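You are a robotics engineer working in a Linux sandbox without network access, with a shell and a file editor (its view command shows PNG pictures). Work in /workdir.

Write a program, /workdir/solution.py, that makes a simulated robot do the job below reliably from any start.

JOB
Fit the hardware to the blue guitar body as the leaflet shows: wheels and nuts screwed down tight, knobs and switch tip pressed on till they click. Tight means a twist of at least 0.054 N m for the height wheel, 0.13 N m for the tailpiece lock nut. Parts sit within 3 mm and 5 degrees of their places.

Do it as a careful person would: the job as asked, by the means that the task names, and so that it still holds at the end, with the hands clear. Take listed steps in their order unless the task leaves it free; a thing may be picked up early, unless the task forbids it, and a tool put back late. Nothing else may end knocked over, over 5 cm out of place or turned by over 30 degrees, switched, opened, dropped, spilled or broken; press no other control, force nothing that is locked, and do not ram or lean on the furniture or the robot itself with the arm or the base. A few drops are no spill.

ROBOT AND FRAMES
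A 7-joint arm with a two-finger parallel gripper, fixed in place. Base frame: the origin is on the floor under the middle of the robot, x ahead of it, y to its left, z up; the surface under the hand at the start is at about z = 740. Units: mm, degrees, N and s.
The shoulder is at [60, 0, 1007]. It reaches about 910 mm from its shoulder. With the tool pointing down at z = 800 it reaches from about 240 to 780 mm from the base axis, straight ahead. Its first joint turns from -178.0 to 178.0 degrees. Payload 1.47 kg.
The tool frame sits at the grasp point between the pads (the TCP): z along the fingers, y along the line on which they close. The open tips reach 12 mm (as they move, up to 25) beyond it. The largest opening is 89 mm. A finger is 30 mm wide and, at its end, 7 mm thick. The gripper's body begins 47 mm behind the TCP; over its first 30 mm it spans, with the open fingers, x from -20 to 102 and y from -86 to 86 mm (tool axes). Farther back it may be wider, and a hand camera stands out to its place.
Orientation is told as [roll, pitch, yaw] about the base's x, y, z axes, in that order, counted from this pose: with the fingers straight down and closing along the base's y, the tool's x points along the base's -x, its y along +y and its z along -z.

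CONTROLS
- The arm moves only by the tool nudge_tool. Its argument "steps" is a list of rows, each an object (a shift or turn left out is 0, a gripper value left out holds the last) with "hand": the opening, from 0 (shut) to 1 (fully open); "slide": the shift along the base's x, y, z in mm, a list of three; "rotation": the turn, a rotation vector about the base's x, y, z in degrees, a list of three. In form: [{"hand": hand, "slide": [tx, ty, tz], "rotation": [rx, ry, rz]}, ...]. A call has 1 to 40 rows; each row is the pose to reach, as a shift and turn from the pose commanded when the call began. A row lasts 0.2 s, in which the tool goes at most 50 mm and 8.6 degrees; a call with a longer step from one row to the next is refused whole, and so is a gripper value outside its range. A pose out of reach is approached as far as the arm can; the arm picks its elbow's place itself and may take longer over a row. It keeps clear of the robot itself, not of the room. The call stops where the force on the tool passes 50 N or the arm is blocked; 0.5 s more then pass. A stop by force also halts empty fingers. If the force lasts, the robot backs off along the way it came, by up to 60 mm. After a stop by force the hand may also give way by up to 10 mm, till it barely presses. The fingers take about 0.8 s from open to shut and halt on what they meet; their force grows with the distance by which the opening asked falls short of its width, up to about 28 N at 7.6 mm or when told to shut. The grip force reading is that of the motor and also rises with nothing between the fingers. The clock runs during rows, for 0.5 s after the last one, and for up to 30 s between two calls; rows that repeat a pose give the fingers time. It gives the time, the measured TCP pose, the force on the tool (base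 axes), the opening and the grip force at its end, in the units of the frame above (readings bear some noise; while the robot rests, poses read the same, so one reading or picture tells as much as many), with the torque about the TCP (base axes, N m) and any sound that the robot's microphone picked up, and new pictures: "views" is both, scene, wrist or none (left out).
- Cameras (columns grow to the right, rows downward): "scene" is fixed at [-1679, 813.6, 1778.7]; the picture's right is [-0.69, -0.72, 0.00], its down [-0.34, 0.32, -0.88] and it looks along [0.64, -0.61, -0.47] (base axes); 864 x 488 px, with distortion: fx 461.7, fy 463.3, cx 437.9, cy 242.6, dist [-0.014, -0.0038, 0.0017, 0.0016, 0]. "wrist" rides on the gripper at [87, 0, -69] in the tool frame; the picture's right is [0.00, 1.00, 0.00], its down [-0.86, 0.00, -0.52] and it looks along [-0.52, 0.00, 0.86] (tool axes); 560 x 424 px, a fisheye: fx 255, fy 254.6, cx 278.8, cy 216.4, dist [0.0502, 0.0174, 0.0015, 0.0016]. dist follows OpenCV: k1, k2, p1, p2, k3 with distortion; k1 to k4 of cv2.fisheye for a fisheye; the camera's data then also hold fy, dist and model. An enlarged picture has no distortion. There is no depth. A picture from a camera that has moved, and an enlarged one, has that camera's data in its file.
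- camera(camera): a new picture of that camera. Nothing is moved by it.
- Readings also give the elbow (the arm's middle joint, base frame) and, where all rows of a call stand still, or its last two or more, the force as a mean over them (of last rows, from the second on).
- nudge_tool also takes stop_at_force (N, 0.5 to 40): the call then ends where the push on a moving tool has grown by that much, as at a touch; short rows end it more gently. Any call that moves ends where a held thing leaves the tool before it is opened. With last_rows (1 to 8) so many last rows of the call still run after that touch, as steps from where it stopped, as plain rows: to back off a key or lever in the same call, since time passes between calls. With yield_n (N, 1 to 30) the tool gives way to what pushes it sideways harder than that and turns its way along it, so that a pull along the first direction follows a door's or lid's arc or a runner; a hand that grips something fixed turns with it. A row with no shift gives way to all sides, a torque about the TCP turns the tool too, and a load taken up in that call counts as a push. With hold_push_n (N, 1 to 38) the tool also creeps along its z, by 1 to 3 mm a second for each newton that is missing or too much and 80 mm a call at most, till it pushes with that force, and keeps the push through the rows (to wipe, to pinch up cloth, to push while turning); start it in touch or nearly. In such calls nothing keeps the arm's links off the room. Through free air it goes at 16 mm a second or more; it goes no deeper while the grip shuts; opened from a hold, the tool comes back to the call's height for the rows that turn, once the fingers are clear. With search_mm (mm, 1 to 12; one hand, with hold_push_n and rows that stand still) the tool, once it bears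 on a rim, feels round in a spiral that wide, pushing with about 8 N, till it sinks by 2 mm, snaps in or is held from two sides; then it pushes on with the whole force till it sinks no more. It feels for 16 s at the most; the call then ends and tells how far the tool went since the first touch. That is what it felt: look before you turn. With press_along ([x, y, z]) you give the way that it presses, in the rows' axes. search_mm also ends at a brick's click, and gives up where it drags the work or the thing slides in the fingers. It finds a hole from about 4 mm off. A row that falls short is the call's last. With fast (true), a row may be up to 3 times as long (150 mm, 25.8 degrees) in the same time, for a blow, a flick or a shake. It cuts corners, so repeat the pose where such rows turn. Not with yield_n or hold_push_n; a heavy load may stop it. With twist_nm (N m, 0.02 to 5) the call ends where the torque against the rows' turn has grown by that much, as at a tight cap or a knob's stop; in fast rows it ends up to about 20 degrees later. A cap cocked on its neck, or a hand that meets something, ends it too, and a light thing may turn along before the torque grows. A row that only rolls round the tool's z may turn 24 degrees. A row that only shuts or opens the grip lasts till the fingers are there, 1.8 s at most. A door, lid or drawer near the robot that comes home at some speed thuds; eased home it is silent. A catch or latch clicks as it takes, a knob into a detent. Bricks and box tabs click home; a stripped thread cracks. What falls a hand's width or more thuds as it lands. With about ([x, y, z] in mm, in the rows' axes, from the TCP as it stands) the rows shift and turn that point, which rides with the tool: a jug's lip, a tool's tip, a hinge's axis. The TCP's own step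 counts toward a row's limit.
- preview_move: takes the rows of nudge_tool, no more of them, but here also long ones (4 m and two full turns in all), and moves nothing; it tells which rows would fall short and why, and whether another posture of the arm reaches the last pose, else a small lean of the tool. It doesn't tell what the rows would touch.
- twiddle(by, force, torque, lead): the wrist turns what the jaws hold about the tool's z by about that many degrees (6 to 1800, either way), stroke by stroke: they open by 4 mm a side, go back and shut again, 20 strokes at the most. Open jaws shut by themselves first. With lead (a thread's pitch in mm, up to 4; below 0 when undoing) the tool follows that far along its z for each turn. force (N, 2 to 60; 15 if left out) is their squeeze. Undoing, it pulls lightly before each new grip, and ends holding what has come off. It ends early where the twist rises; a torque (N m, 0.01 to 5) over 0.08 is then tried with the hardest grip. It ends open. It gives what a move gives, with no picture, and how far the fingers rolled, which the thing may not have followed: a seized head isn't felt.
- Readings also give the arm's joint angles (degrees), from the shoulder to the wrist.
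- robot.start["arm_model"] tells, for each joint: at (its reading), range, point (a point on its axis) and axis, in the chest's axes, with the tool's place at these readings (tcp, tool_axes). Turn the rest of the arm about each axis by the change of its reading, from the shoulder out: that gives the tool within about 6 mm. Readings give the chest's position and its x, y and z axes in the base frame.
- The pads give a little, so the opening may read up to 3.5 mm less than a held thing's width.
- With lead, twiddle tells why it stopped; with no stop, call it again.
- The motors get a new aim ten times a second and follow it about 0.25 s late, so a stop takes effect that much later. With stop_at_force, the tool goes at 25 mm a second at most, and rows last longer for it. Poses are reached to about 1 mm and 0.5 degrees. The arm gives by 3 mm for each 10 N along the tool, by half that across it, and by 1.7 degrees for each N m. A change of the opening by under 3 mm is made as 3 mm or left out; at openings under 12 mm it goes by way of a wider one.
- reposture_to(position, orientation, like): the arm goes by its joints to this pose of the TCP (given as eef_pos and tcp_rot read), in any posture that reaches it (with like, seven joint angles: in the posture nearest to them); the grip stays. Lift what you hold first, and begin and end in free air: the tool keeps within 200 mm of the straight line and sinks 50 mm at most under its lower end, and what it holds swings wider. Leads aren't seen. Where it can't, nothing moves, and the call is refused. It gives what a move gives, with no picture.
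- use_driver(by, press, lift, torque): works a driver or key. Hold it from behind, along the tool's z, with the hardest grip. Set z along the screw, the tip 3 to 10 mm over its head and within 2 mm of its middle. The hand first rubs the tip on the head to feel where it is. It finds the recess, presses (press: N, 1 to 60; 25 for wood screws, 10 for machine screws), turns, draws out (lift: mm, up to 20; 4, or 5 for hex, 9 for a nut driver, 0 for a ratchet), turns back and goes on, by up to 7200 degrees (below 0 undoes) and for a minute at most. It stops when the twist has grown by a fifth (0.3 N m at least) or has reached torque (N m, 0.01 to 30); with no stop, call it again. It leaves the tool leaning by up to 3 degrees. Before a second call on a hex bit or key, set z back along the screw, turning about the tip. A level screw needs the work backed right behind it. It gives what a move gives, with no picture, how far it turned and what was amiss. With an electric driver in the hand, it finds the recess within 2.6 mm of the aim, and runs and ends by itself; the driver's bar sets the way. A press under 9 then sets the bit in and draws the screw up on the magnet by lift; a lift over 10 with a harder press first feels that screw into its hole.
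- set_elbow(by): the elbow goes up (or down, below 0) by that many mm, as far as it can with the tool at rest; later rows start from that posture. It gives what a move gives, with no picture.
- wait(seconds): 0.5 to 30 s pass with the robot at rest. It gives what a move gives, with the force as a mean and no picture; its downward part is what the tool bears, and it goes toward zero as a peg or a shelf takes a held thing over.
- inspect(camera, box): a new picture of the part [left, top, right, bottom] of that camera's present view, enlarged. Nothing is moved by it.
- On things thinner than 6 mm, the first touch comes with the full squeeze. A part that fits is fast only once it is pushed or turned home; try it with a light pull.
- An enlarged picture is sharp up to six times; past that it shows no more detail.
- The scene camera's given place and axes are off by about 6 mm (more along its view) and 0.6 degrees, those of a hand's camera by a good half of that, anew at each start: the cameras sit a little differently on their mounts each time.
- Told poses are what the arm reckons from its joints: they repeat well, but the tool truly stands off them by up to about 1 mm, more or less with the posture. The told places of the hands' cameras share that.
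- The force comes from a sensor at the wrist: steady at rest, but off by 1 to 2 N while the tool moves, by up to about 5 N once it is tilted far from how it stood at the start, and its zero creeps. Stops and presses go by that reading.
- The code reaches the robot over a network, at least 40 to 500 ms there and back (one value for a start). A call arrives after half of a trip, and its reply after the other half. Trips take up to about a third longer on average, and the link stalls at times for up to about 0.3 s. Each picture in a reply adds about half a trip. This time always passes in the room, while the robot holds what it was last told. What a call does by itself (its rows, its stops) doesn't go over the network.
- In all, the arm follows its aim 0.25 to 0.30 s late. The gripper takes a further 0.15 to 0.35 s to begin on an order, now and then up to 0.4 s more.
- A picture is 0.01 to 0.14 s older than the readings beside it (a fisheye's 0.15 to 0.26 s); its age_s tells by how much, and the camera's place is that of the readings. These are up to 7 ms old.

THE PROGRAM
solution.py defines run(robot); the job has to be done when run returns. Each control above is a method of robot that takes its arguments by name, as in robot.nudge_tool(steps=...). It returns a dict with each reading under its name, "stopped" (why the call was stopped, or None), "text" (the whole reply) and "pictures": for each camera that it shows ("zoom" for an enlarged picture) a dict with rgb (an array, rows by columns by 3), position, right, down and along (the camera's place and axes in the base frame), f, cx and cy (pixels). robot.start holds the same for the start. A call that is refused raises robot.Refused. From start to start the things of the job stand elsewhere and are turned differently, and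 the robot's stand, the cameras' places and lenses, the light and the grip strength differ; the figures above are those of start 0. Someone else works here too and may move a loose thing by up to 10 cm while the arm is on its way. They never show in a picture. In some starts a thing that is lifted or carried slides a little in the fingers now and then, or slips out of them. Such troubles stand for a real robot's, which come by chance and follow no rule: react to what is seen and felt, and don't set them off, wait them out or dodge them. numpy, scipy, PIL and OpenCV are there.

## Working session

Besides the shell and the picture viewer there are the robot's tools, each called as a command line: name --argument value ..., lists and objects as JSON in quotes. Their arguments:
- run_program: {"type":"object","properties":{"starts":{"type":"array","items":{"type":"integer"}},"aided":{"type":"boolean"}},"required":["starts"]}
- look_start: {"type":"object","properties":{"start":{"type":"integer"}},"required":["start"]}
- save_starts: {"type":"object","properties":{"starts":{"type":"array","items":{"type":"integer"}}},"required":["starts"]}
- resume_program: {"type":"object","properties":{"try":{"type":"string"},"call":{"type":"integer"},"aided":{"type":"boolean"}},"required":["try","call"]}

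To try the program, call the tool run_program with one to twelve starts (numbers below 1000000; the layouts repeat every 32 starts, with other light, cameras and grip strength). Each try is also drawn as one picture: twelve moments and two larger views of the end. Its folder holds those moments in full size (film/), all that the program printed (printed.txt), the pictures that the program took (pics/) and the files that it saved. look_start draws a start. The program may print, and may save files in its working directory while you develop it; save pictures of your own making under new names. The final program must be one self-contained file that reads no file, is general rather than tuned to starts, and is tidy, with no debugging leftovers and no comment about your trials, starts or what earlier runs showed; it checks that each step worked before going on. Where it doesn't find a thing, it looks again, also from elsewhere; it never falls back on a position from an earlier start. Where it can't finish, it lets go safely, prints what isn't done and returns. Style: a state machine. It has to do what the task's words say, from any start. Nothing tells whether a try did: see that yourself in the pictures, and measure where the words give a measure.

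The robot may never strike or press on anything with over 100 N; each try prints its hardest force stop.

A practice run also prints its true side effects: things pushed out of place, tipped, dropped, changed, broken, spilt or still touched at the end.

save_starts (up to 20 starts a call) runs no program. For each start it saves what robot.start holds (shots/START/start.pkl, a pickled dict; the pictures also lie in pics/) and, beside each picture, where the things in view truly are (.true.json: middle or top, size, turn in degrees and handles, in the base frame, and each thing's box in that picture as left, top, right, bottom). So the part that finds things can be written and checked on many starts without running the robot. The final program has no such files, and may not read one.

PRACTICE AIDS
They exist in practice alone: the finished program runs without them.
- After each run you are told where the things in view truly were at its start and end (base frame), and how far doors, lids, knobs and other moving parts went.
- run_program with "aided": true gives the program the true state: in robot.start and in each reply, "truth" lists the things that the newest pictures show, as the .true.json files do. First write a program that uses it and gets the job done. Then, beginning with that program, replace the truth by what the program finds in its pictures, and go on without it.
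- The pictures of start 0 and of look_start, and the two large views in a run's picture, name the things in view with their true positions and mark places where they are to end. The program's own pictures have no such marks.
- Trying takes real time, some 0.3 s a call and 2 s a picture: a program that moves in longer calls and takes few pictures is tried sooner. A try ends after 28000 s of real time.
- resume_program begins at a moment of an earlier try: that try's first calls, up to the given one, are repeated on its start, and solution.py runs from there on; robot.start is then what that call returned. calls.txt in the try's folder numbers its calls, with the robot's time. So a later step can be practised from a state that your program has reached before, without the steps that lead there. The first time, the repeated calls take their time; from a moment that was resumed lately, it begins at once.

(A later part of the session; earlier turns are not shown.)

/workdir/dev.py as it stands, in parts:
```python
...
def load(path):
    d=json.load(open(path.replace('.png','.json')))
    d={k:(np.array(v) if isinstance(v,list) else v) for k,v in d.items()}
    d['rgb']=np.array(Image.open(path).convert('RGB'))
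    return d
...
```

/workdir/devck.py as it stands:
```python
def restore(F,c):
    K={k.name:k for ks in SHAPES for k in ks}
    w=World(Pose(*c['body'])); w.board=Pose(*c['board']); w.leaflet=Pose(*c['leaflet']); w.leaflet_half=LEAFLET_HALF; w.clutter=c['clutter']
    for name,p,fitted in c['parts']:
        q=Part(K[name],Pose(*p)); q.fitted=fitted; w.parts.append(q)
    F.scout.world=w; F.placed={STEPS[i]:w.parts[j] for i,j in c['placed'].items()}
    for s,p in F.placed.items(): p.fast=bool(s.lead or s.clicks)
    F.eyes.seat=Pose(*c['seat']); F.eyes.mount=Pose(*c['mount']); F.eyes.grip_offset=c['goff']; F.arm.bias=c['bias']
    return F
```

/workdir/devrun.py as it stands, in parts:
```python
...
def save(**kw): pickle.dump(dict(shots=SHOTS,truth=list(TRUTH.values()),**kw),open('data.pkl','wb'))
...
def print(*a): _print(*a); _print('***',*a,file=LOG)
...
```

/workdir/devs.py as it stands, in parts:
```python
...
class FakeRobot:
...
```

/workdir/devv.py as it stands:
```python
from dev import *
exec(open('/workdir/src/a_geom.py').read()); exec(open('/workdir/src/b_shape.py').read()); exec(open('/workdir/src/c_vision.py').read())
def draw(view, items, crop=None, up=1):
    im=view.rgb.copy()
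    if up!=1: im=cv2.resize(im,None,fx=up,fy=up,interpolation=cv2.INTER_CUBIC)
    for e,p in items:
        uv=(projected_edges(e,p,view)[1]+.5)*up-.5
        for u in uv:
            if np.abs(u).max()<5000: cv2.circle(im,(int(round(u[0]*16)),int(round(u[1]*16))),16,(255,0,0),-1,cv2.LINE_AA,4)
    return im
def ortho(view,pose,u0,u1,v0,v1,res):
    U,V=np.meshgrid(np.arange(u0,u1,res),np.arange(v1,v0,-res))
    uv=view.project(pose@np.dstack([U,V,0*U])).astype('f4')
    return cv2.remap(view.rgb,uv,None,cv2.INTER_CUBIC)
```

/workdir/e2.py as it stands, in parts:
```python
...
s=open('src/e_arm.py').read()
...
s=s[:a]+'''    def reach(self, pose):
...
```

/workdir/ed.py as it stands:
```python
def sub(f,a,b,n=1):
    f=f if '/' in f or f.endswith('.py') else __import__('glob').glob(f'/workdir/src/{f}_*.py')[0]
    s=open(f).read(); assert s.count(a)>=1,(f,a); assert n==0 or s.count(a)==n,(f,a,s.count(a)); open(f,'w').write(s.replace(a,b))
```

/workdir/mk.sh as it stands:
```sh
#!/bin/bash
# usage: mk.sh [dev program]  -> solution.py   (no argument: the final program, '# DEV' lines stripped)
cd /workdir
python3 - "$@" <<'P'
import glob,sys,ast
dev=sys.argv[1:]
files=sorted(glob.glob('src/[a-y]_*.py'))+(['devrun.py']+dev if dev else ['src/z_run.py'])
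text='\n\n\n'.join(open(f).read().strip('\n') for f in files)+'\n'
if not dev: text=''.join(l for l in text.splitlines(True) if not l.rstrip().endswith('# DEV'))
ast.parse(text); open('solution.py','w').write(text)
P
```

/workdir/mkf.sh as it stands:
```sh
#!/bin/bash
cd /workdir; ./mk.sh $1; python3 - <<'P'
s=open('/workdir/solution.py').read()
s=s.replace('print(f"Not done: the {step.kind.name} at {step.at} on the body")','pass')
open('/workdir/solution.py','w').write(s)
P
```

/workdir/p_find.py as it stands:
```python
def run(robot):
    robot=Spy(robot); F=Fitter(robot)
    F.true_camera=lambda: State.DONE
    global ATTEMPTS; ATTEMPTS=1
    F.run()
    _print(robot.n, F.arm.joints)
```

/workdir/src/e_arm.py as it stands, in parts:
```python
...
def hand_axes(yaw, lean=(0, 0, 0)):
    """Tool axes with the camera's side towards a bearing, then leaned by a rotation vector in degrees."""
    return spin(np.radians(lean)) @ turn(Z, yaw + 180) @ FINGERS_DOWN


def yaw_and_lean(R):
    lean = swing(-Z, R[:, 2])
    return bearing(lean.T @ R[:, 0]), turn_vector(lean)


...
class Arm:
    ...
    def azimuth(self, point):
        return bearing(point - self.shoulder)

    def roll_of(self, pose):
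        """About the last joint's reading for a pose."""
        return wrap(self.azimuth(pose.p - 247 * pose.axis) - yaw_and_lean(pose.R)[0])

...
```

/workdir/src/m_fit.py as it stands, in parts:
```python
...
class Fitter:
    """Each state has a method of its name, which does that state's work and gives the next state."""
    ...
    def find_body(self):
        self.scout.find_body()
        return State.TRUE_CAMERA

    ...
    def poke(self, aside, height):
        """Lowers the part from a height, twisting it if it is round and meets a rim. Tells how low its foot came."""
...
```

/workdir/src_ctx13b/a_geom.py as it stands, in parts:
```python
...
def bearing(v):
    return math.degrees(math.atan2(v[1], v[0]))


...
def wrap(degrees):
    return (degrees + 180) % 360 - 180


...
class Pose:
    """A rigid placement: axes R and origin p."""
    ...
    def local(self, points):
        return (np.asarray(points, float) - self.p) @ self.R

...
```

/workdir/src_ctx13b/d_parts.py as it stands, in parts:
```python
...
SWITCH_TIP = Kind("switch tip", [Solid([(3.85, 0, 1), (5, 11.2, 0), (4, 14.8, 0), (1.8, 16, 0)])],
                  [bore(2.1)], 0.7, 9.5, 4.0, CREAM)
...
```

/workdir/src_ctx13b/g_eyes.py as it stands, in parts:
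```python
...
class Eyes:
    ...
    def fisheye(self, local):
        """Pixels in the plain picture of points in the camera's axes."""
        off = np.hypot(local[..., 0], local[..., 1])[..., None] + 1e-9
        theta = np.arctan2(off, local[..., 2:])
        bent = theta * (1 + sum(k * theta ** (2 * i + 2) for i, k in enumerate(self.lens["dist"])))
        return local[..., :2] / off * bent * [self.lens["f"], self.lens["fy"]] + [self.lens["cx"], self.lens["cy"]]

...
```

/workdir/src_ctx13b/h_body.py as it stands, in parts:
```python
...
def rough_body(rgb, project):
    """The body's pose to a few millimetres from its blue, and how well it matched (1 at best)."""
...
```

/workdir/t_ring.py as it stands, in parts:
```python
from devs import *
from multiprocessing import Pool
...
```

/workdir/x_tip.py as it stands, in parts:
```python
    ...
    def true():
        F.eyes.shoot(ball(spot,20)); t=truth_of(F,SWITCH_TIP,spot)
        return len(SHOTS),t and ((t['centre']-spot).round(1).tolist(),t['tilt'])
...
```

save_starts --starts '[2040,2041,2042,2043,2044,2045,2046,2047,2048,2049,2050,2051,2052,2053,2054,2055,2056,2057,2058,2059]'

```text
shots/2040: start.pkl, pics/000_scene.true.json, pics/000_wrist.true.json
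shots/2041: start.pkl, pics/000_scene.true.json, pics/000_wrist.true.json
shots/2042: start.pkl, pics/000_scene.true.json, pics/000_wrist.true.json
shots/2043: start.pkl, pics/000_scene.true.json, pics/000_wrist.true.json
shots/2044: start.pkl, pics/000_scene.true.json, pics/000_wrist.true.json
shots/2045: start.pkl, pics/000_scene.true.json, pics/000_wrist.true.json
shots/2046: start.pkl, pics/000_scene.true.json, pics/000_wrist.true.json
shots/2047: start.pkl, pics/000_scene.true.json, pics/000_wrist.true.json
shots/2048: start.pkl, pics/000_scene.true.json, pics/000_wrist.true.json
shots/2049: start.pkl, pics/000_scene.true.json, pics/000_wrist.true.json
shots/2050: start.pkl, pics/000_scene.true.json, pics/000_wrist.true.json
shots/2051: start.pkl, pics/000_scene.true.json, pics/000_wrist.true.json
shots/2052: start.pkl, pics/000_scene.true.json, pics/000_wrist.true.json
shots/2053: start.pkl, pics/000_scene.true.json, pics/000_wrist.true.json
shots/2054: start.pkl, pics/000_scene.true.json, pics/000_wrist.true.json
shots/2055: start.pkl, pics/000_scene.true.json, pics/000_wrist.true.json
shots/2056: start.pkl, pics/000_scene.true.json, pics/000_wrist.true.json
shots/2057: start.pkl, pics/000_scene.true.json, pics/000_wrist.true.json
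shots/2058: start.pkl, pics/000_scene.true.json, pics/000_wrist.true.json
shots/2059: start.pkl, pics/000_scene.true.json, pics/000_wrist.true.json
```

```bash
cd /workdir; export OMP_NUM_THREADS=1 OPENBLAS_NUM_THREADS=1; cat > e15.py <<'E'
from ed import sub
sub('e', '''    def between(self, start, end, share):
        """A pose on the straight way between two, turning the way that the last joint allows."""
        (yaw0, lean0), (yaw1, lean1) = yaw_and_lean(start.R), yaw_and_lean(end.R)
        sweep = wrap(self.azimuth(end.p - 247 * end.axis) - self.azimuth(start.p - 247 * start.axis))
        near = self.joints[6] if start is self.aim else 0
        twist = sweep - self.roll_of(end) + near + wrap(self.roll_of(start) - near)
        if abs(wrap(yaw1 - yaw0)) < 15:
            twist = wrap(yaw1 - yaw0)
        return Pose(start.p + share * (end.p - start.p), hand_axes(yaw0 + share * twist, lean0 + share * (lean1 - lean0)))
''', '''    def twist(self, start, end):
        """The turn about the upright between two poses: a small one directly, others the way that the last joint allows."""
        direct = wrap(yaw_and_lean(end.R)[0] - yaw_and_lean(start.R)[0])
        sweep = wrap(self.azimuth(end.p - 247 * end.axis) - self.azimuth(start.p - 247 * start.axis))
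        near = self.joints[6] if start is self.aim else 0
        return direct if abs(direct) < 15 else sweep - self.roll_of(end) + near + wrap(self.roll_of(start) - near)

    def between(self, start, end, share):
        """A pose on the straight way between two."""
        (yaw, lean0), (_, lean1) = yaw_and_lean(start.R), yaw_and_lean(end.R)
        axes = hand_axes(yaw + share * self.twist(start, end), lean0 + share * (lean1 - lean0))
        return Pose(start.p + share * (end.p - start.p), axes)
''')
sub('e', '''            count = int(np.linalg.norm(goal.p - self.aim.p) / 12 + abs(self.roll_of(goal) - self.roll_of(self.aim)) / 8) + 2
''', '''            count = int(np.linalg.norm(goal.p - self.aim.p) / 12 + abs(self.twist(self.aim, goal)) / 4.5) + 2
''')
sub('c', '''class View:
''', '''def camera_pose(picture):
    axes = np.array([picture["right"], picture["down"], picture["along"]]).T
    return Pose(picture["position"], Rotation.from_matrix(axes).as_matrix())


class View:
''')
sub('c', '''        axes = np.array([picture["right"], picture["down"], picture["along"]]).T
        self.told = Pose(picture["position"], Rotation.from_matrix(axes).as_matrix())
''', '''        self.told = camera_pose(picture)
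''')
sub('g', '''Pose(picture["position"], np.array([picture[k] for k in ("right", "down", "along")]).T)
''', '''camera_pose(picture)
''')
sub('j', '''            camera = arm.tool @ eyes.seat
            body, match = rough_body(picture["rgb"], lambda points: eyes.fisheye(camera.local(points)))
''', '''            body, match = rough_body(picture["rgb"], lambda points: eyes.fisheye(camera_pose(picture).local(points)))
''')
E
python3 e15.py; cat > t_first.py <<'E'
from devs import *
import sys, json
class Stop(Exception): pass
def one(n):
    R=FakeRobot(n); F=Fitter(R); arm=F.arm; s=R.start
    tr=json.load(open(f'/workdir/shots/{n}/pics/000_wrist.true.json')); tr=tr if isinstance(tr,list) else tr.get('things',tr)
    pic=s['pictures']['wrist']; body,m=rough_body(pic['rgb'],lambda p:F.eyes.fisheye(camera_pose(pic).local(p)))
    rolls=[arm.joints[6]+wrap(arm.roll_of(arm.tool)-arm.joints[6])]; j0=arm.joints.copy(); rows=[0]
    def send(poses,opening=None,**k):
        for p in poses: rolls.append(rolls[-1]+wrap(arm.roll_of(p)-rolls[-1]))
        rows[0]+=len(poses); arm.tool=arm.aim=poses[-1]; arm.joints=arm.joints.copy(); arm.joints[6]=np.clip(rolls[-1],-175,175); arm.stopped=None
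    arm.send=send; arm.raise_elbow=lambda:None; arm.untangle=lambda:print('untangle',end=' ')
    def shoot(p): raise Stop
    F.eyes.shoot=shoot; R.camera=lambda **k:shoot(0)
    try: F.scout.find_body()
    except Stop: pass
    except Trouble as e: print('TROUBLE',e)
    b=[t for t in tr if isinstance(t,dict) and t.get('name')=='guitar body']
    print(n,n%32,j0.round(0),'match %.2f'%m,body.p.round(0),round(bearing(body.R[:,0])),'roll %.0f -> %.0f ext %.0f'%(rolls[0],rolls[-1],np.abs(rolls).max()),rows, 'BAD' if np.abs(rolls).max()>max(abs(rolls[0]),170)+3 or m<0.5 else '')
for n in sorted(int(p.split('/')[-2]) for p in _g.glob('/workdir/shots/*/start.pkl')):
    if n%4==int(sys.argv[1]): one(n)
E
sed -i 's/^from devs import \*/from devs import *\nimport glob as _g/' t_first.py; for i in 0 1 2 3; do ./py t_first.py $i > /tmp/f$i.txt 2>&1 & done; wait; cat /tmp/f?.txt | sort -n | grep -E "^(2|30 |13 |16 |Trace)|BAD|TROUB|untangle|Error" | sed 's/\.//g; s/  */ /g' | cut -c1-130
```

```text
untangle 16 16 [ 73 47 -112 103 43 97 138] match 070 [485 35 797] -90 roll 173 -> 0 ext 173 [40] 
2 2 [ 73 -5 1 104 0 82 -106] match 055 [450 370 797] -45 roll -106 -> -0 ext 106 [40] 
13 13 [ 77 -43 -64 119 -38 85 -155] match 061 [595 -15 797] -90 roll -188 -> 0 ext 188 [40] 
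20 20 [-44 -15 22 111 6 83 157] match 061 [480 -15 797] -90 roll 162 -> 0 ext 162 [40] 
21 21 [ 60 -32 -29 121 -15 87 -144] match 064 [455 435 797] -45 roll -160 -> 0 ext 160 [24] 
30 30 [ 74 -51 -51 126 -37 92 -145] match 077 [435 -60 797] -90 roll -181 -> 20 ext 181 [38] 
204 12 [-96 -50 47 117 35 100 125] match 067 [435 -65 797] -90 roll 162 -> 20 ext 162 [34] 
205 13 [ 70 -37 -35 125 -20 87 -139] match 044 [575 -15 797] -93 roll -160 -> 0 ext 160 [46] BAD
206 14 [-59 -24 -1 133 -0 71 120] match 060 [470 -65 797] -90 roll 119 -> 19 ext 119 [28] 
266 10 [ 51 3 0 96 0 81 -129] match 030 [480 50 797] -90 roll -129 -> 0 ext 129 [28] BAD
2000 16 [ 42 2 2 106 -0 71 -136] match 067 [480 45 797] -90 roll -137 -> -19 ext 137 [50] 
2001 17 [ 79 -32 -55 111 -25 89 -151] match 064 [385 295 797] -45 roll -174 -> -0 ext 174 [40] 
2002 18 [ 55 -19 0 126 0 73 -125] match 062 [450 300 797] -45 roll -125 -> -0 ext 125 [36] 
2003 19 [ 35 -6 -1 106 -0 79 -146] match 070 [480 -10 797] -90 roll -146 -> 0 ext 146 [49] 
2004 20 [-54 -13 0 115 0 78 126] match 071 [470 -30 797] -90 roll 126 -> 19 ext 126 [28] 
2005 21 [ 40 2 2 107 -0 71 -138] match 073 [455 440 797] -45 roll -138 -> -0 ext 138 [31] 
2006 22 [ 62 -2 1 108 0 74 -117] match 059 [455 290 797] -45 roll -117 -> -0 ext 117 [39] 
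2007 23 [ 60 -36 -28 136 -17 77 -140] match 066 [390 370 797] -45 roll -156 -> 0 ext 156 [39] 
2008 24 [-55 -30 0 132 0 78 126] match 063 [485 -70 797] -90 roll 126 -> 19 ext 126 [47] 
2009 25 [ 61 -9 0 108 0 81 -119] match 045 [420 400 797] -45 roll -119 -> -0 ext 119 [33] BAD
2010 26 [ 43 -13 -7 110 -2 83 -143] match 045 [585 -70 797] -84 roll -144 -> -18 ext 144 [30] BAD
2011 27 [ 67 -34 -32 122 -17 88 -139] match 066 [420 330 797] -45 roll -157 -> -0 ext 157 [36] 
2012 28 [-92 -61 45 122 40 106 126] match 072 [485 -15 797] -90 roll 171 -> 0 ext 171 [38] 
2013 29 [-61 -11 -0 106 0 86 119] match 070 [ 475 -125 797] -90 roll 119 -> -19 ext 119 [50] 
2014 30 [ 71 -59 -41 123 -36 105 -144] match 067 [435 -70 797] -90 roll -187 -> 19 ext 187 [41] 
2015 31 [ 27 1 7 109 -0 70 -146] match 071 [485 0 797] -90 roll -146 -> 0 ext 146 [50] 
2016 0 [ 48 -3 0 102 0 80 -132] match 066 [355 335 797] -45 roll -132 -> 0 ext 132 [29] 
2017 1 [ 77 -27 -1 126 -0 81 -103] match 061 [415 400 797] -39 roll -104 -> -0 ext 104 [40] 
2018 2 [ 77 -50 -46 120 -34 98 -142] match 074 [455 355 797] -45 roll -178 -> -0 ext 178 [25] 
2019 3 [-91 -47 65 120 42 86 140] match 084 [490 -15 797] -90 roll 176 -> 0 ext 176 [36] 
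2020 4 [ 82 -14 1 115 0 78 -98] match 046 [460 295 797] -45 roll -97 -> 0 ext 97 [26] BAD
2021 5 [ 78 1 1 107 0 72 -101] match 063 [310 365 797] -45 roll -101 -> -19 ext 101 [21] 
2022 6 [ 51 -2 0 103 0 78 -129] match 060 [420 265 797] -42 roll -129 -> -0 ext 129 [34] 
2023 7 [ 56 -11 2 109 0 82 -122] match 060 [385 300 797] -45 roll -121 -> -0 ext 121 [33] 
2024 8 [ 52 -17 6 115 2 82 -122] match 070 [350 330 797] -45 roll -120 -> -0 ext 120 [30] 
2025 9 [ 57 -6 1 100 0 87 -122] match 059 [485 70 797] -90 roll -122 -> -19 ext 122 [28] 
2026 10 [-34 1 -4 104 0 74 142] match 076 [480 35 797] -90 roll 142 -> -0 ext 142 [53] 
2027 11 [-96 -43 48 117 30 94 125] match 069 [430 -70 797] -90 roll 156 -> 20 ext 156 [35] 
2028 12 [-95 -52 44 117 34 103 124] match 064 [435 -60 797] -90 roll 162 -> 20 ext 162 [34] 
2029 13 [ 54 -30 -16 121 -8 88 -140] match 054 [565 -15 797] -93 roll -149 -> -0 ext 149 [49] 
2030 14 [-50 -22 -1 128 -0 74 130] match 067 [485 -70 797] -93 roll 129 -> 19 ext 129 [48] 
2031 15 [ 47 2 0 100 0 78 -133] match 073 [455 365 797] -45 roll -133 -> 0 ext 133 [29] 
2032 16 [-54 -25 -0 120 -0 84 125] match 069 [475 30 797] -93 roll 125 -> -0 ext 125 [54] 
2033 17 [ 68 -34 -32 125 -18 86 -138] match 076 [385 290 797] -45 roll -156 -> -0 ext 156 [34] 
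2034 18 [ 61 -15 -1 122 -0 72 -120] match 061 [465 295 797] -45 roll -120 -> -0 ext 120 [39] 
2035 19 [-82 -46 44 125 30 91 133] match 078 [485 -15 797] -90 roll 164 -> -0 ext 164 [39] 
2036 20 [-86 -46 49 116 33 97 137] match 071 [480 -15 797] -90 roll 170 -> -0 ext 170 [37] 
2037 21 [ 65 -13 -0 112 -0 81 -116] match 069 [450 435 797] -42 roll -116 -> 0 ext 116 [36] 
2038 22 [ 72 -50 -46 128 -34 92 -143] match 068 [455 290 797] -45 roll -178 -> 0 ext 178 [42] 
2039 23 [ 53 -16 0 126 0 70 -127] match 074 [390 370 797] -45 roll -127 -> 0 ext 127 [31] 
2040 24 [-43 -14 12 115 3 78 148] match 074 [480 -60 797] -90 roll 150 -> 19 ext 150 [39] 
2041 25 [ 60 -24 -21 120 -9 82 -139] match 071 [415 400 797] -45 roll -147 -> -0 ext 147 [35] 
2042 26 [-48 -30 -1 129 -1 81 131] match 057 [565 -65 797] -84 roll 131 -> 18 ext 131 [27] 
2043 27 [ 59 2 4 103 -0 75 -117] match 060 [415 330 797] -45 roll -117 -> 0 ext 117 [36] 
2044 28 [ 74 -40 -38 118 -24 95 -139] match 072 [485 -20 797] -90 roll -165 -> -0 ext 165 [41] 
2045 29 [-29 -2 0 100 0 83 151] match 061 [ 485 -115 797] -90 roll 151 -> 19 ext 151 [36] 
2046 30 [-91 -60 47 120 41 105 129] match 076 [435 -60 797] -90 roll 174 -> 20 ext 174 [31] 
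2047 31 [-27 1 -5 109 0 70 148] match 078 [490 -15 797] -90 roll 148 -> 0 ext 148 [48] 
2048 0 [ 56 -25 -0 126 -0 79 -125] match 081 [350 330 797] -45 roll -125 -> -0 ext 125 [29] 
2049 1 [ 90 -1 2 94 0 86 -88] match 059 [415 405 797] -45 roll -88 -> 0 ext 88 [26] 
2050 2 [ 61 2 1 97 0 80 -119] match 060 [450 370 797] -45 roll -119 -> -0 ext 119 [35] 
2051 3 [ 33 1 2 105 0 74 -146] match 059 [485 -15 797] -90 roll -146 -> -0 ext 146 [50] 
2052 4 [-36 -29 18 120 9 89 160] match 072 [455 285 797] -48 roll 169 -> 18 ext 169 [56] 
2053 5 [-94 -48 60 114 40 94 138] match 053 [315 350 797] -36 roll 174 -> -0 ext 174 [63] 
2054 6 [ 82 -21 1 115 0 86 -98] match 052 [420 265 797] -45 roll -98 -> 0 ext 98 [25] 
2055 7 [ 27 -3 -0 101 -0 82 -153] match 059 [385 295 797] -45 roll -153 -> -0 ext 153 [34] 
2056 8 [ 80 -35 -58 118 -30 84 -149] match 054 [350 335 797] -45 roll -176 -> -0 ext 176 [24] 
2057 9 [-62 2 20 98 -1 81 139] match 077 [480 70 797] -90 roll 138 -> 0 ext 138 [32] 
2058 10 [-40 -13 6 118 1 75 145] match 074 [485 35 797] -90 roll 147 -> 0 ext 147 [49] 
2059 11 [ 83 -50 -49 128 -35 90 -133] match 070 [430 -65 797] -90 roll -168 -> 0 ext 168 [42] 
```

```bash
cd /workdir; cat > t_end.py <<'E'
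import sys,glob
from PIL import Image, ImageDraw
runs=sorted(glob.glob(f'/workdir/runs/{sys.argv[1]}_start*')); W=300
sheet=Image.new('RGB',(W*6,W*((len(runs)+2)//3)))
for i,r in enumerate(runs):
    pics=sorted(glob.glob(r+'/pics/*.png'),key=lambda p:int(p.split('/')[-1].split('_')[0]))
    for k,p in enumerate(pics[-2:]):
        im=Image.open(p).convert('RGB').resize((W,W)); ImageDraw.Draw(im).text((4,4),r.split('_')[-1],fill=(255,0,0))
        sheet.paste(im,((i%3*2+k)*W,i//3*W))
sheet.save('/tmp/end.png')
E
./py t_end.py 053; ls runs/053_start22 runs/053_start22/film | head -30; ls runs/053_start22/pics | wc -l
```

```text
runs/053_start22:
calls.txt
film
film.png
pics
printed.txt
solution.py

runs/053_start22/film:
00_0s.png
01_46s.png
02_93s.png
03_138s.png
04_292s.png
05_469s.png
06_690s.png
07_1009s.png
08_1480s.png
09_1732s.png
10_2022s.png
11_2325s.png
410
```

View /tmp/end.png

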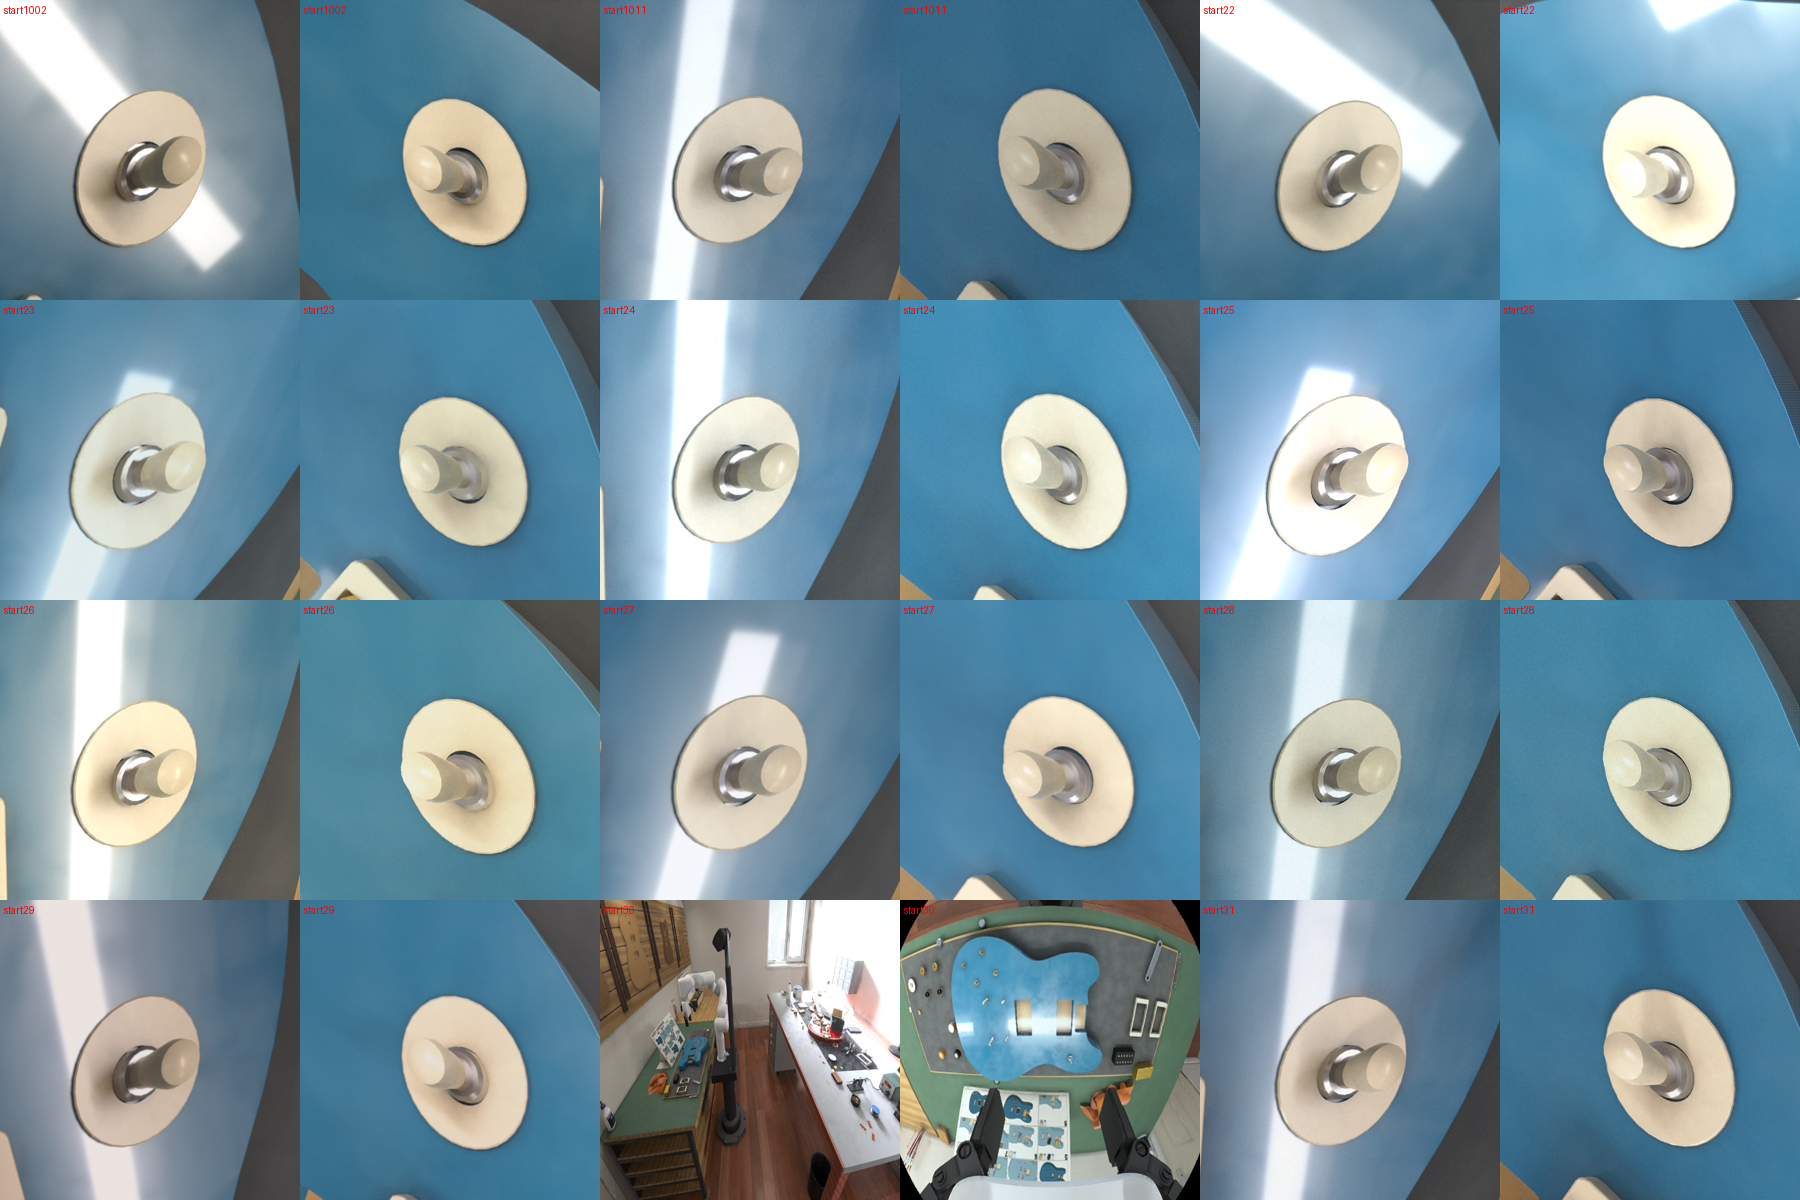

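```bash
cd /workdir; cat > t_seq.py <<'E'
import sys,glob
from PIL import Image, ImageDraw
r=f'/workdir/runs/{sys.argv[1]}'; a,b=int(sys.argv[2]),int(sys.argv[3]); W=int(sys.argv[4]) if len(sys.argv)>4 else 180; C=1800//W
pics=sorted(glob.glob(r+'/pics/*.png'),key=lambda p:int(p.split('/')[-1].split('_')[0]))
pics=pics[a:b or None] if a<0 else [p for p in pics if a<=int(p.split('/')[-1].split('_')[0])<=b]
sheet=Image.new('RGB',(W*C,W*((len(pics)+C-1)//C)))
for i,p in enumerate(pics):
    im=Image.open(p).convert('RGB').resize((W,W)); ImageDraw.Draw(im).text((4,4),p.split('/')[-1][:4],fill=(255,0,0)); sheet.paste(im,(i%C*W,i//C*W))
sheet.save('/tmp/seq.png')
E
./py t_seq.py 053_start27 -62 -12; tail -130 runs/053_start27/calls.txt | awk '{printf "%s:%s:%s ", $1,$2,substr($4,1,3)}'
```

```text
772:2305.9:ins 773:2311.2:nud 774:2313.3:nud 775:2315.2:nud 776:2318.5:nud 777:2327.6:nud 778:2328.7:nud 779:2329.8:set 780:2330.0:ins 781:2332.2:nud 782:2333.4:set 783:2333.5:ins 784:2335.5:nud 785:2338.0:nud 786:2340.2:nud 787:2342.1:nud 788:2343.5:nud 789:2345.2:nud 790:2348.5:nud 791:2353.0:nud 792:2356.7:nud 793:2358.8:nud 794:2362.1:nud 795:2364.3:nud 796:2366.4:nud 797:2366.5:ins 798:2369.0:nud 799:2370.0:set 800:2370.1:ins 801:2372.9:nud 802:2373.1:ins 803:2375.8:nud 804:2375.9:ins 805:2378.5:nud 806:2378.7:ins 807:2381.2:nud 808:2381.3:ins 809:2384.5:nud 810:2385.5:set 811:2385.6:ins 812:2387.9:nud 813:2388.8:set 814:2389.0:ins 815:2392.0:nud 816:2393.0:set 817:2393.2:ins 818:2395.9:nud 819:2396.9:set 820:2397.0:ins 821:2399.5:nud 822:2400.5:set 823:2400.6:ins 824:2403.7:nud 825:2404.6:set 826:2404.8:ins 827:2415.3:nud 828:2416.7:set 829:2416.9:ins 830:2421.8:nud 831:2423.7:nud 832:2424.6:nud 833:2426.5:nud 834:2429.8:nud 835:2434.7:nud 836:2434.9:ins 837:2437.1:nud 838:2437.3:ins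 839:2439.2:nud 840:2440.4:nud 841:2442.8:nud 842:2445.0:nud 843:2447.2:nud 844:2448.3:nud 845:2449.4:nud 846:2450.5:nud 847:2452.6:nud 848:2453.7:nud 849:2455.5:nud 850:2457.8:nud 851:2459.8:nud 852:2461.1:nud 853:2461.2:ins 854:2463.5:nud 855:2466.8:nud 856:2470.4:nud 857:2473.7:nud 858:2480.3:nud 859:2481.4:nud 860:2489.3:nud 861:2490.8:nud 862:2494.1:nud 863:2496.4:nud 864:2498.2:nud 865:2498.4:ins 866:2500.8:nud 867:2501.0:ins 868:2503.8:nud 869:2503.9:ins 870:2505.6:nud 871:2507.6:nud 872:2507.7:ins 873:2511.4:nud 874:2511.5:ins 875:2515.7:nud 876:2515.9:ins 877:2517.5:nud 878:2519.8:nud 879:2519.9:ins 880:2523.1:nud 881:2523.3:ins 882:2527.7:nud 883:2527.8:ins 884:2529.5:nud 885:2531.7:nud 886:2531.8:ins 887:2535.1:nud 888:2536.0:set 889:2536.2:ins 890:2542.1:nud 891:2543.1:set 892:2543.2:ins 893:2544.8:nud 894:2547.4:nud 895:2548.4:set 896:2548.6:ins 897:2551.0:nud 898:2552.0:set 899:2552.1:ins 900:2555.2:nud 901:2555.3:ins 
```

View /tmp/seq.png

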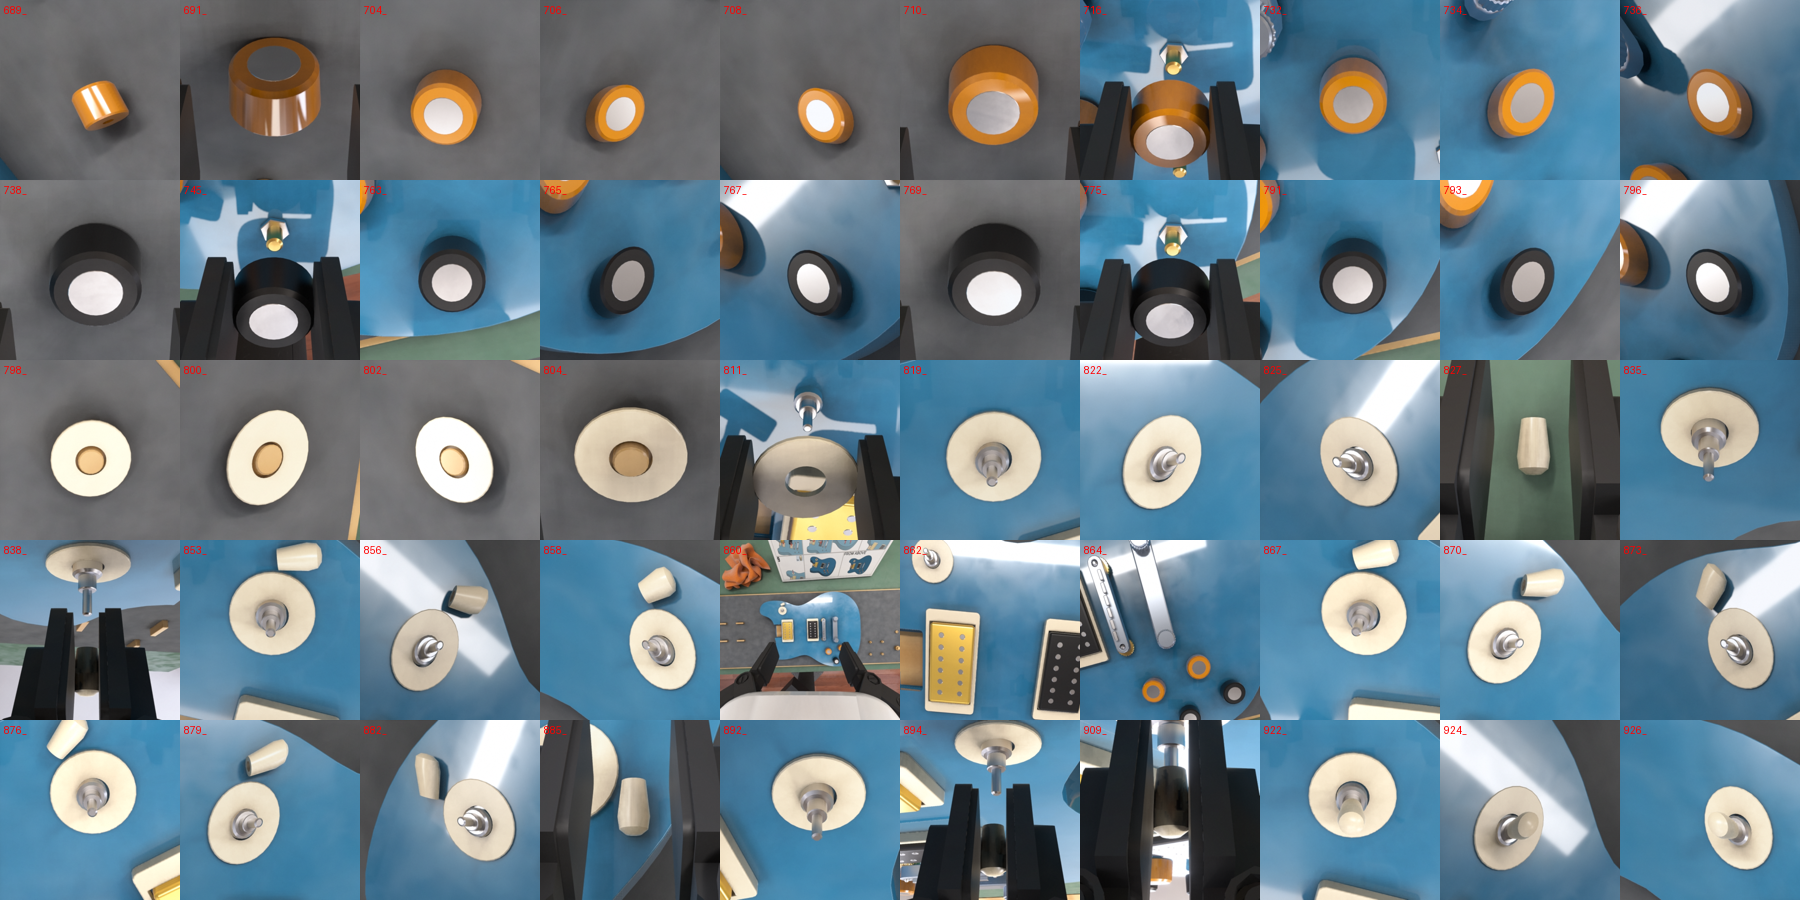

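```bash
cd /workdir; cat > t_seq2.py <<'E'
import sys,glob,json
import numpy as np
from PIL import Image, ImageDraw
W=200; rows=[]
for r in sorted(glob.glob(f'/workdir/runs/{sys.argv[1]}_start*')):
    pics=sorted(glob.glob(r+'/pics/*.png'),key=lambda p:int(p.split('/')[-1].split('_')[0]))[-70:]
    row=[]
    for p in pics:
        j=json.load(open(p[:-4]+'.json'))
        if 'zoom' in p and j['position'][2]<905 and abs(j['along'][2])<0.45: row.append(p)
    rows+=[(r,p) for p in row]
C=9; sheet=Image.new('RGB',(W*C,W*((len(rows)+C-1)//C)))
for i,(r,p) in enumerate(rows):
    im=Image.open(p).convert('RGB').resize((W,W)); ImageDraw.Draw(im).text((4,4),r.split('start')[1]+' '+p.split('/')[-1][:4],fill=(255,0,0)); sheet.paste(im,(i%C*W,i//C*W))
sheet.save('/tmp/seq.png'); print(len(rows))
E
./py t_seq2.py 053
```

```text
17
```

View /tmp/seq.png

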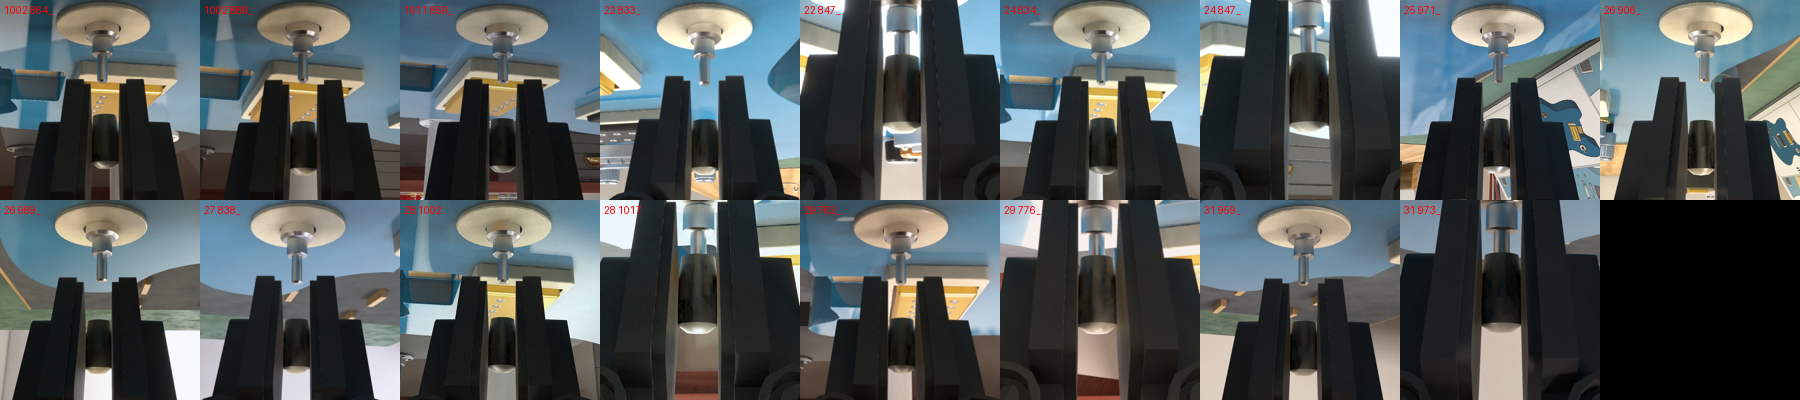

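```bash
cd /workdir; for r in runs/04[4-9]_start* runs/05[0-2]_start* runs/04[0-3]_start* runs/03[6-9]_start*; do [ -f $r/log.txt ] && awk -v r=$r '/^\[/{on=($0 ~ /HOVER switch tip/); if($0 ~ /PRESS switch tip/) on=1; if($0 ~ /HOVER switch tip/) printf "\n%s ", substr(r,6)} on && /poke/{s=$0; gsub(/  +/," ",s); match(s,/poke \([^)]*\)/); a=substr(s,RSTART+5,RLENGTH-5); match(s,/touch [0-9.]+/); t=substr(s,RSTART+6,RLENGTH-6); p=""; if(match(s,/push [0-9.]+/)) p="/" substr(s,RSTART+5,RLENGTH-5); printf "%s%s%s ", a,t,p} on && /in hand/{match($0,/\[[^]]*\]/); printf "h%s ", substr($0,RSTART,RLENGTH)} on && /lowered/{printf "low %s ",$2} on && /press touch/{printf "PT %s ",$3}' $r/log.txt; done | sed 's/  */ /g' | cut -c1-200
```

```text
045_start258 h[-0. -0.05 -0.47] (0, 0)22.19/21.96 (-1.1, 0)21.13/20.59 low 17.52 PT 17.64 
045_start262 h[-0. -0.05 -0.22] (0, 0)21.64/19.79 low 16.91 PT 17.19 
045_start265 h[-0. 0.13 -0.05] (0, 0)22.23/20.16 low 17.39 PT 17.14 
045_start266 h[-0. -0.06 -0.05] (0, 0)22.31/22.21 (-1.1, 0)20.07/19.13 low 19.37 PT 8.50 
045_start266 h[ 0. -0.13 0.53] (0, 0)21.70/19.77 low 17.36 PT 17.20 
045_start268 h[-0. -0.04 -0.13] (0, 0)20.01/18.89 low 17.49 PT 17.26 
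045_start270 h[-0. -0.02 0.03] (0, 0)22.19/22.17 (-1.1, 0)20.52/18.93 low 17.23 PT 17.09 
045_start48 
045_start48 h[0. 0.1 0.74] (0, 0)20.27/17.74 low 17.50 PT 17.14 
045_start49 
045_start49 h[-0. -0.05 0.15] (0, 0)20.13/17.33 low 17.29 PT 16.89 
045_start50 h[0. 0.21 0.04] (0, 0)21.43/21.50 (-1.1, 0)20.42/19.31 low 17.81 PT 8.70 
045_start50 h[ 0. -0.09 0.25] (0, 0)19.91/19.18 low 18.08 PT 18.10 
045_start52 h[-0. 0.14 -0.53] (0, 0)21.95/22.07 (-1.1, 0)21.45/19.97 low 17.29 PT 17.55 
045_start53 h[-0. 0.12 -0.54] (0, 0)19.79/19.03 low 17.90 PT 17.96 
051_start266 h[-0. -0.09 0.09] (2, 0)22.07/21.75 (0, 0)19.54/18.97 low 17.90 h[-0. -0.01 0.4 ] PT 18.20 
042_start205 h[-0. 0.24 -0.08] (0, 0)21.23/19.89 low 17.51 PT 17.69 
038_start192 h[-3.21 0.29 -0.09] 
038_start192 h[ 0. -0.26 -0.51] (0, 0)22.28/20.24 low 17.33 PT 16.93 
038_start193 h[-0. 0.04 -0.75] (0, 0)20.88/19.52 low 17.28 PT 17.30 
038_start195 h[-0. 0.07 0.06] (0, 0)19.63/17.37 low 17.03 PT 17.02 
038_start196 h[-0. -0.08 -0.83] (0, 0)21.61/19.75 low 17.75 PT 17.38 
038_start197 h[ 0. 0.01 -0.11] (0, 0)22.05/20.39 low 17.68 PT 17.28 
038_start198 h[0. 0.04 0.24] (0, 0)22.08/21.75 (1.1, 0)21.68/21.52 (-1.1, 0)19.58/19.05 low 17.79 PT 7.47 
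038_start198 h[ 0. -0.09 0.23] (0, 0)21.46/19.76 low 17.30 PT 17.07 
038_start199 h[-0. -0.24 0.36] (0, 0)21.80/19.98 low 17.44 PT 17.17 
038_start200 h[-0. -0.12 0.07] (0, 0)22.09/21.76 (1.1, 0)21.73/21.73 (-1.1, 0)19.59/19.37 low 16.89 PT 17.09 
038_start201 h[-0. 0.13 -0.59] (0, 0)21.96/21.81 (1.1, 0)20.93/19.53 low 17.35 PT 17.50 
038_start204 h[ 0. -0.05 -0.63] (0, 0)21.90/21.81 (1.1, 0)21.56/21.62 (-1.1, 0)19.05 low 18.05 PT 20.60 
038_start204 h[ 0. 0.04 -0.12] (0, 0)22.15/19.83 low 17.58 PT 17.60 
038_start206 
038_start206 h[-0. -0.15 0.37] (0, 0)22.31/19.74 low 17.68 PT 17.40 
```

```bash
cd /workdir; cat > e16.py <<'E'
from ed import sub
sub('m', '''POKES = [(0, 0), (-1.1, 0), (1.1, 0), (-0.5, -1), (0.5, 1), (-0.5, 1), (0.5, -1), (-2.2, 0), (2.2, 0)]
''', '''
# Where a part is tried, one after another, along the jaws' width and their line; the switch tip's are set off a little.
POKES = np.array([(0, 0), (-1.1, 0), (1.1, 0), (-0.5, -1), (0.5, 1), (-0.5, 1), (0.5, -1), (-2.2, 0), (2.2, 0)])
TIP_POKES = POKES - (0.5, 0)
''')
sub('m', '''        heights, free_force = [], arm.force[2]
        for aside in POKES:
''', '''        pokes, heights, free_force = TIP_POKES if step.kind is SWITCH_TIP else POKES, [], arm.force[2]
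        for aside in pokes:
''')
sub('m', '''            if min(heights) > np.median(heights) - 1 or self.poke(POKES[np.argmin(heights)], max(heights) + 2) > min(heights) + 0.6:
''', '''            best = pokes[np.argmin(heights)]
            if min(heights) > np.median(heights) - 1 or self.poke(best, max(heights) + 2) > min(heights) + 0.6:
''')
sub('m', '''SWITCH_TIP and len(heights) > 1 and self.attempts''', '''SWITCH_TIP and self.attempts''')
E
python3 e16.py; ./mkf.sh p_find.py
```

```text
(no output)
```

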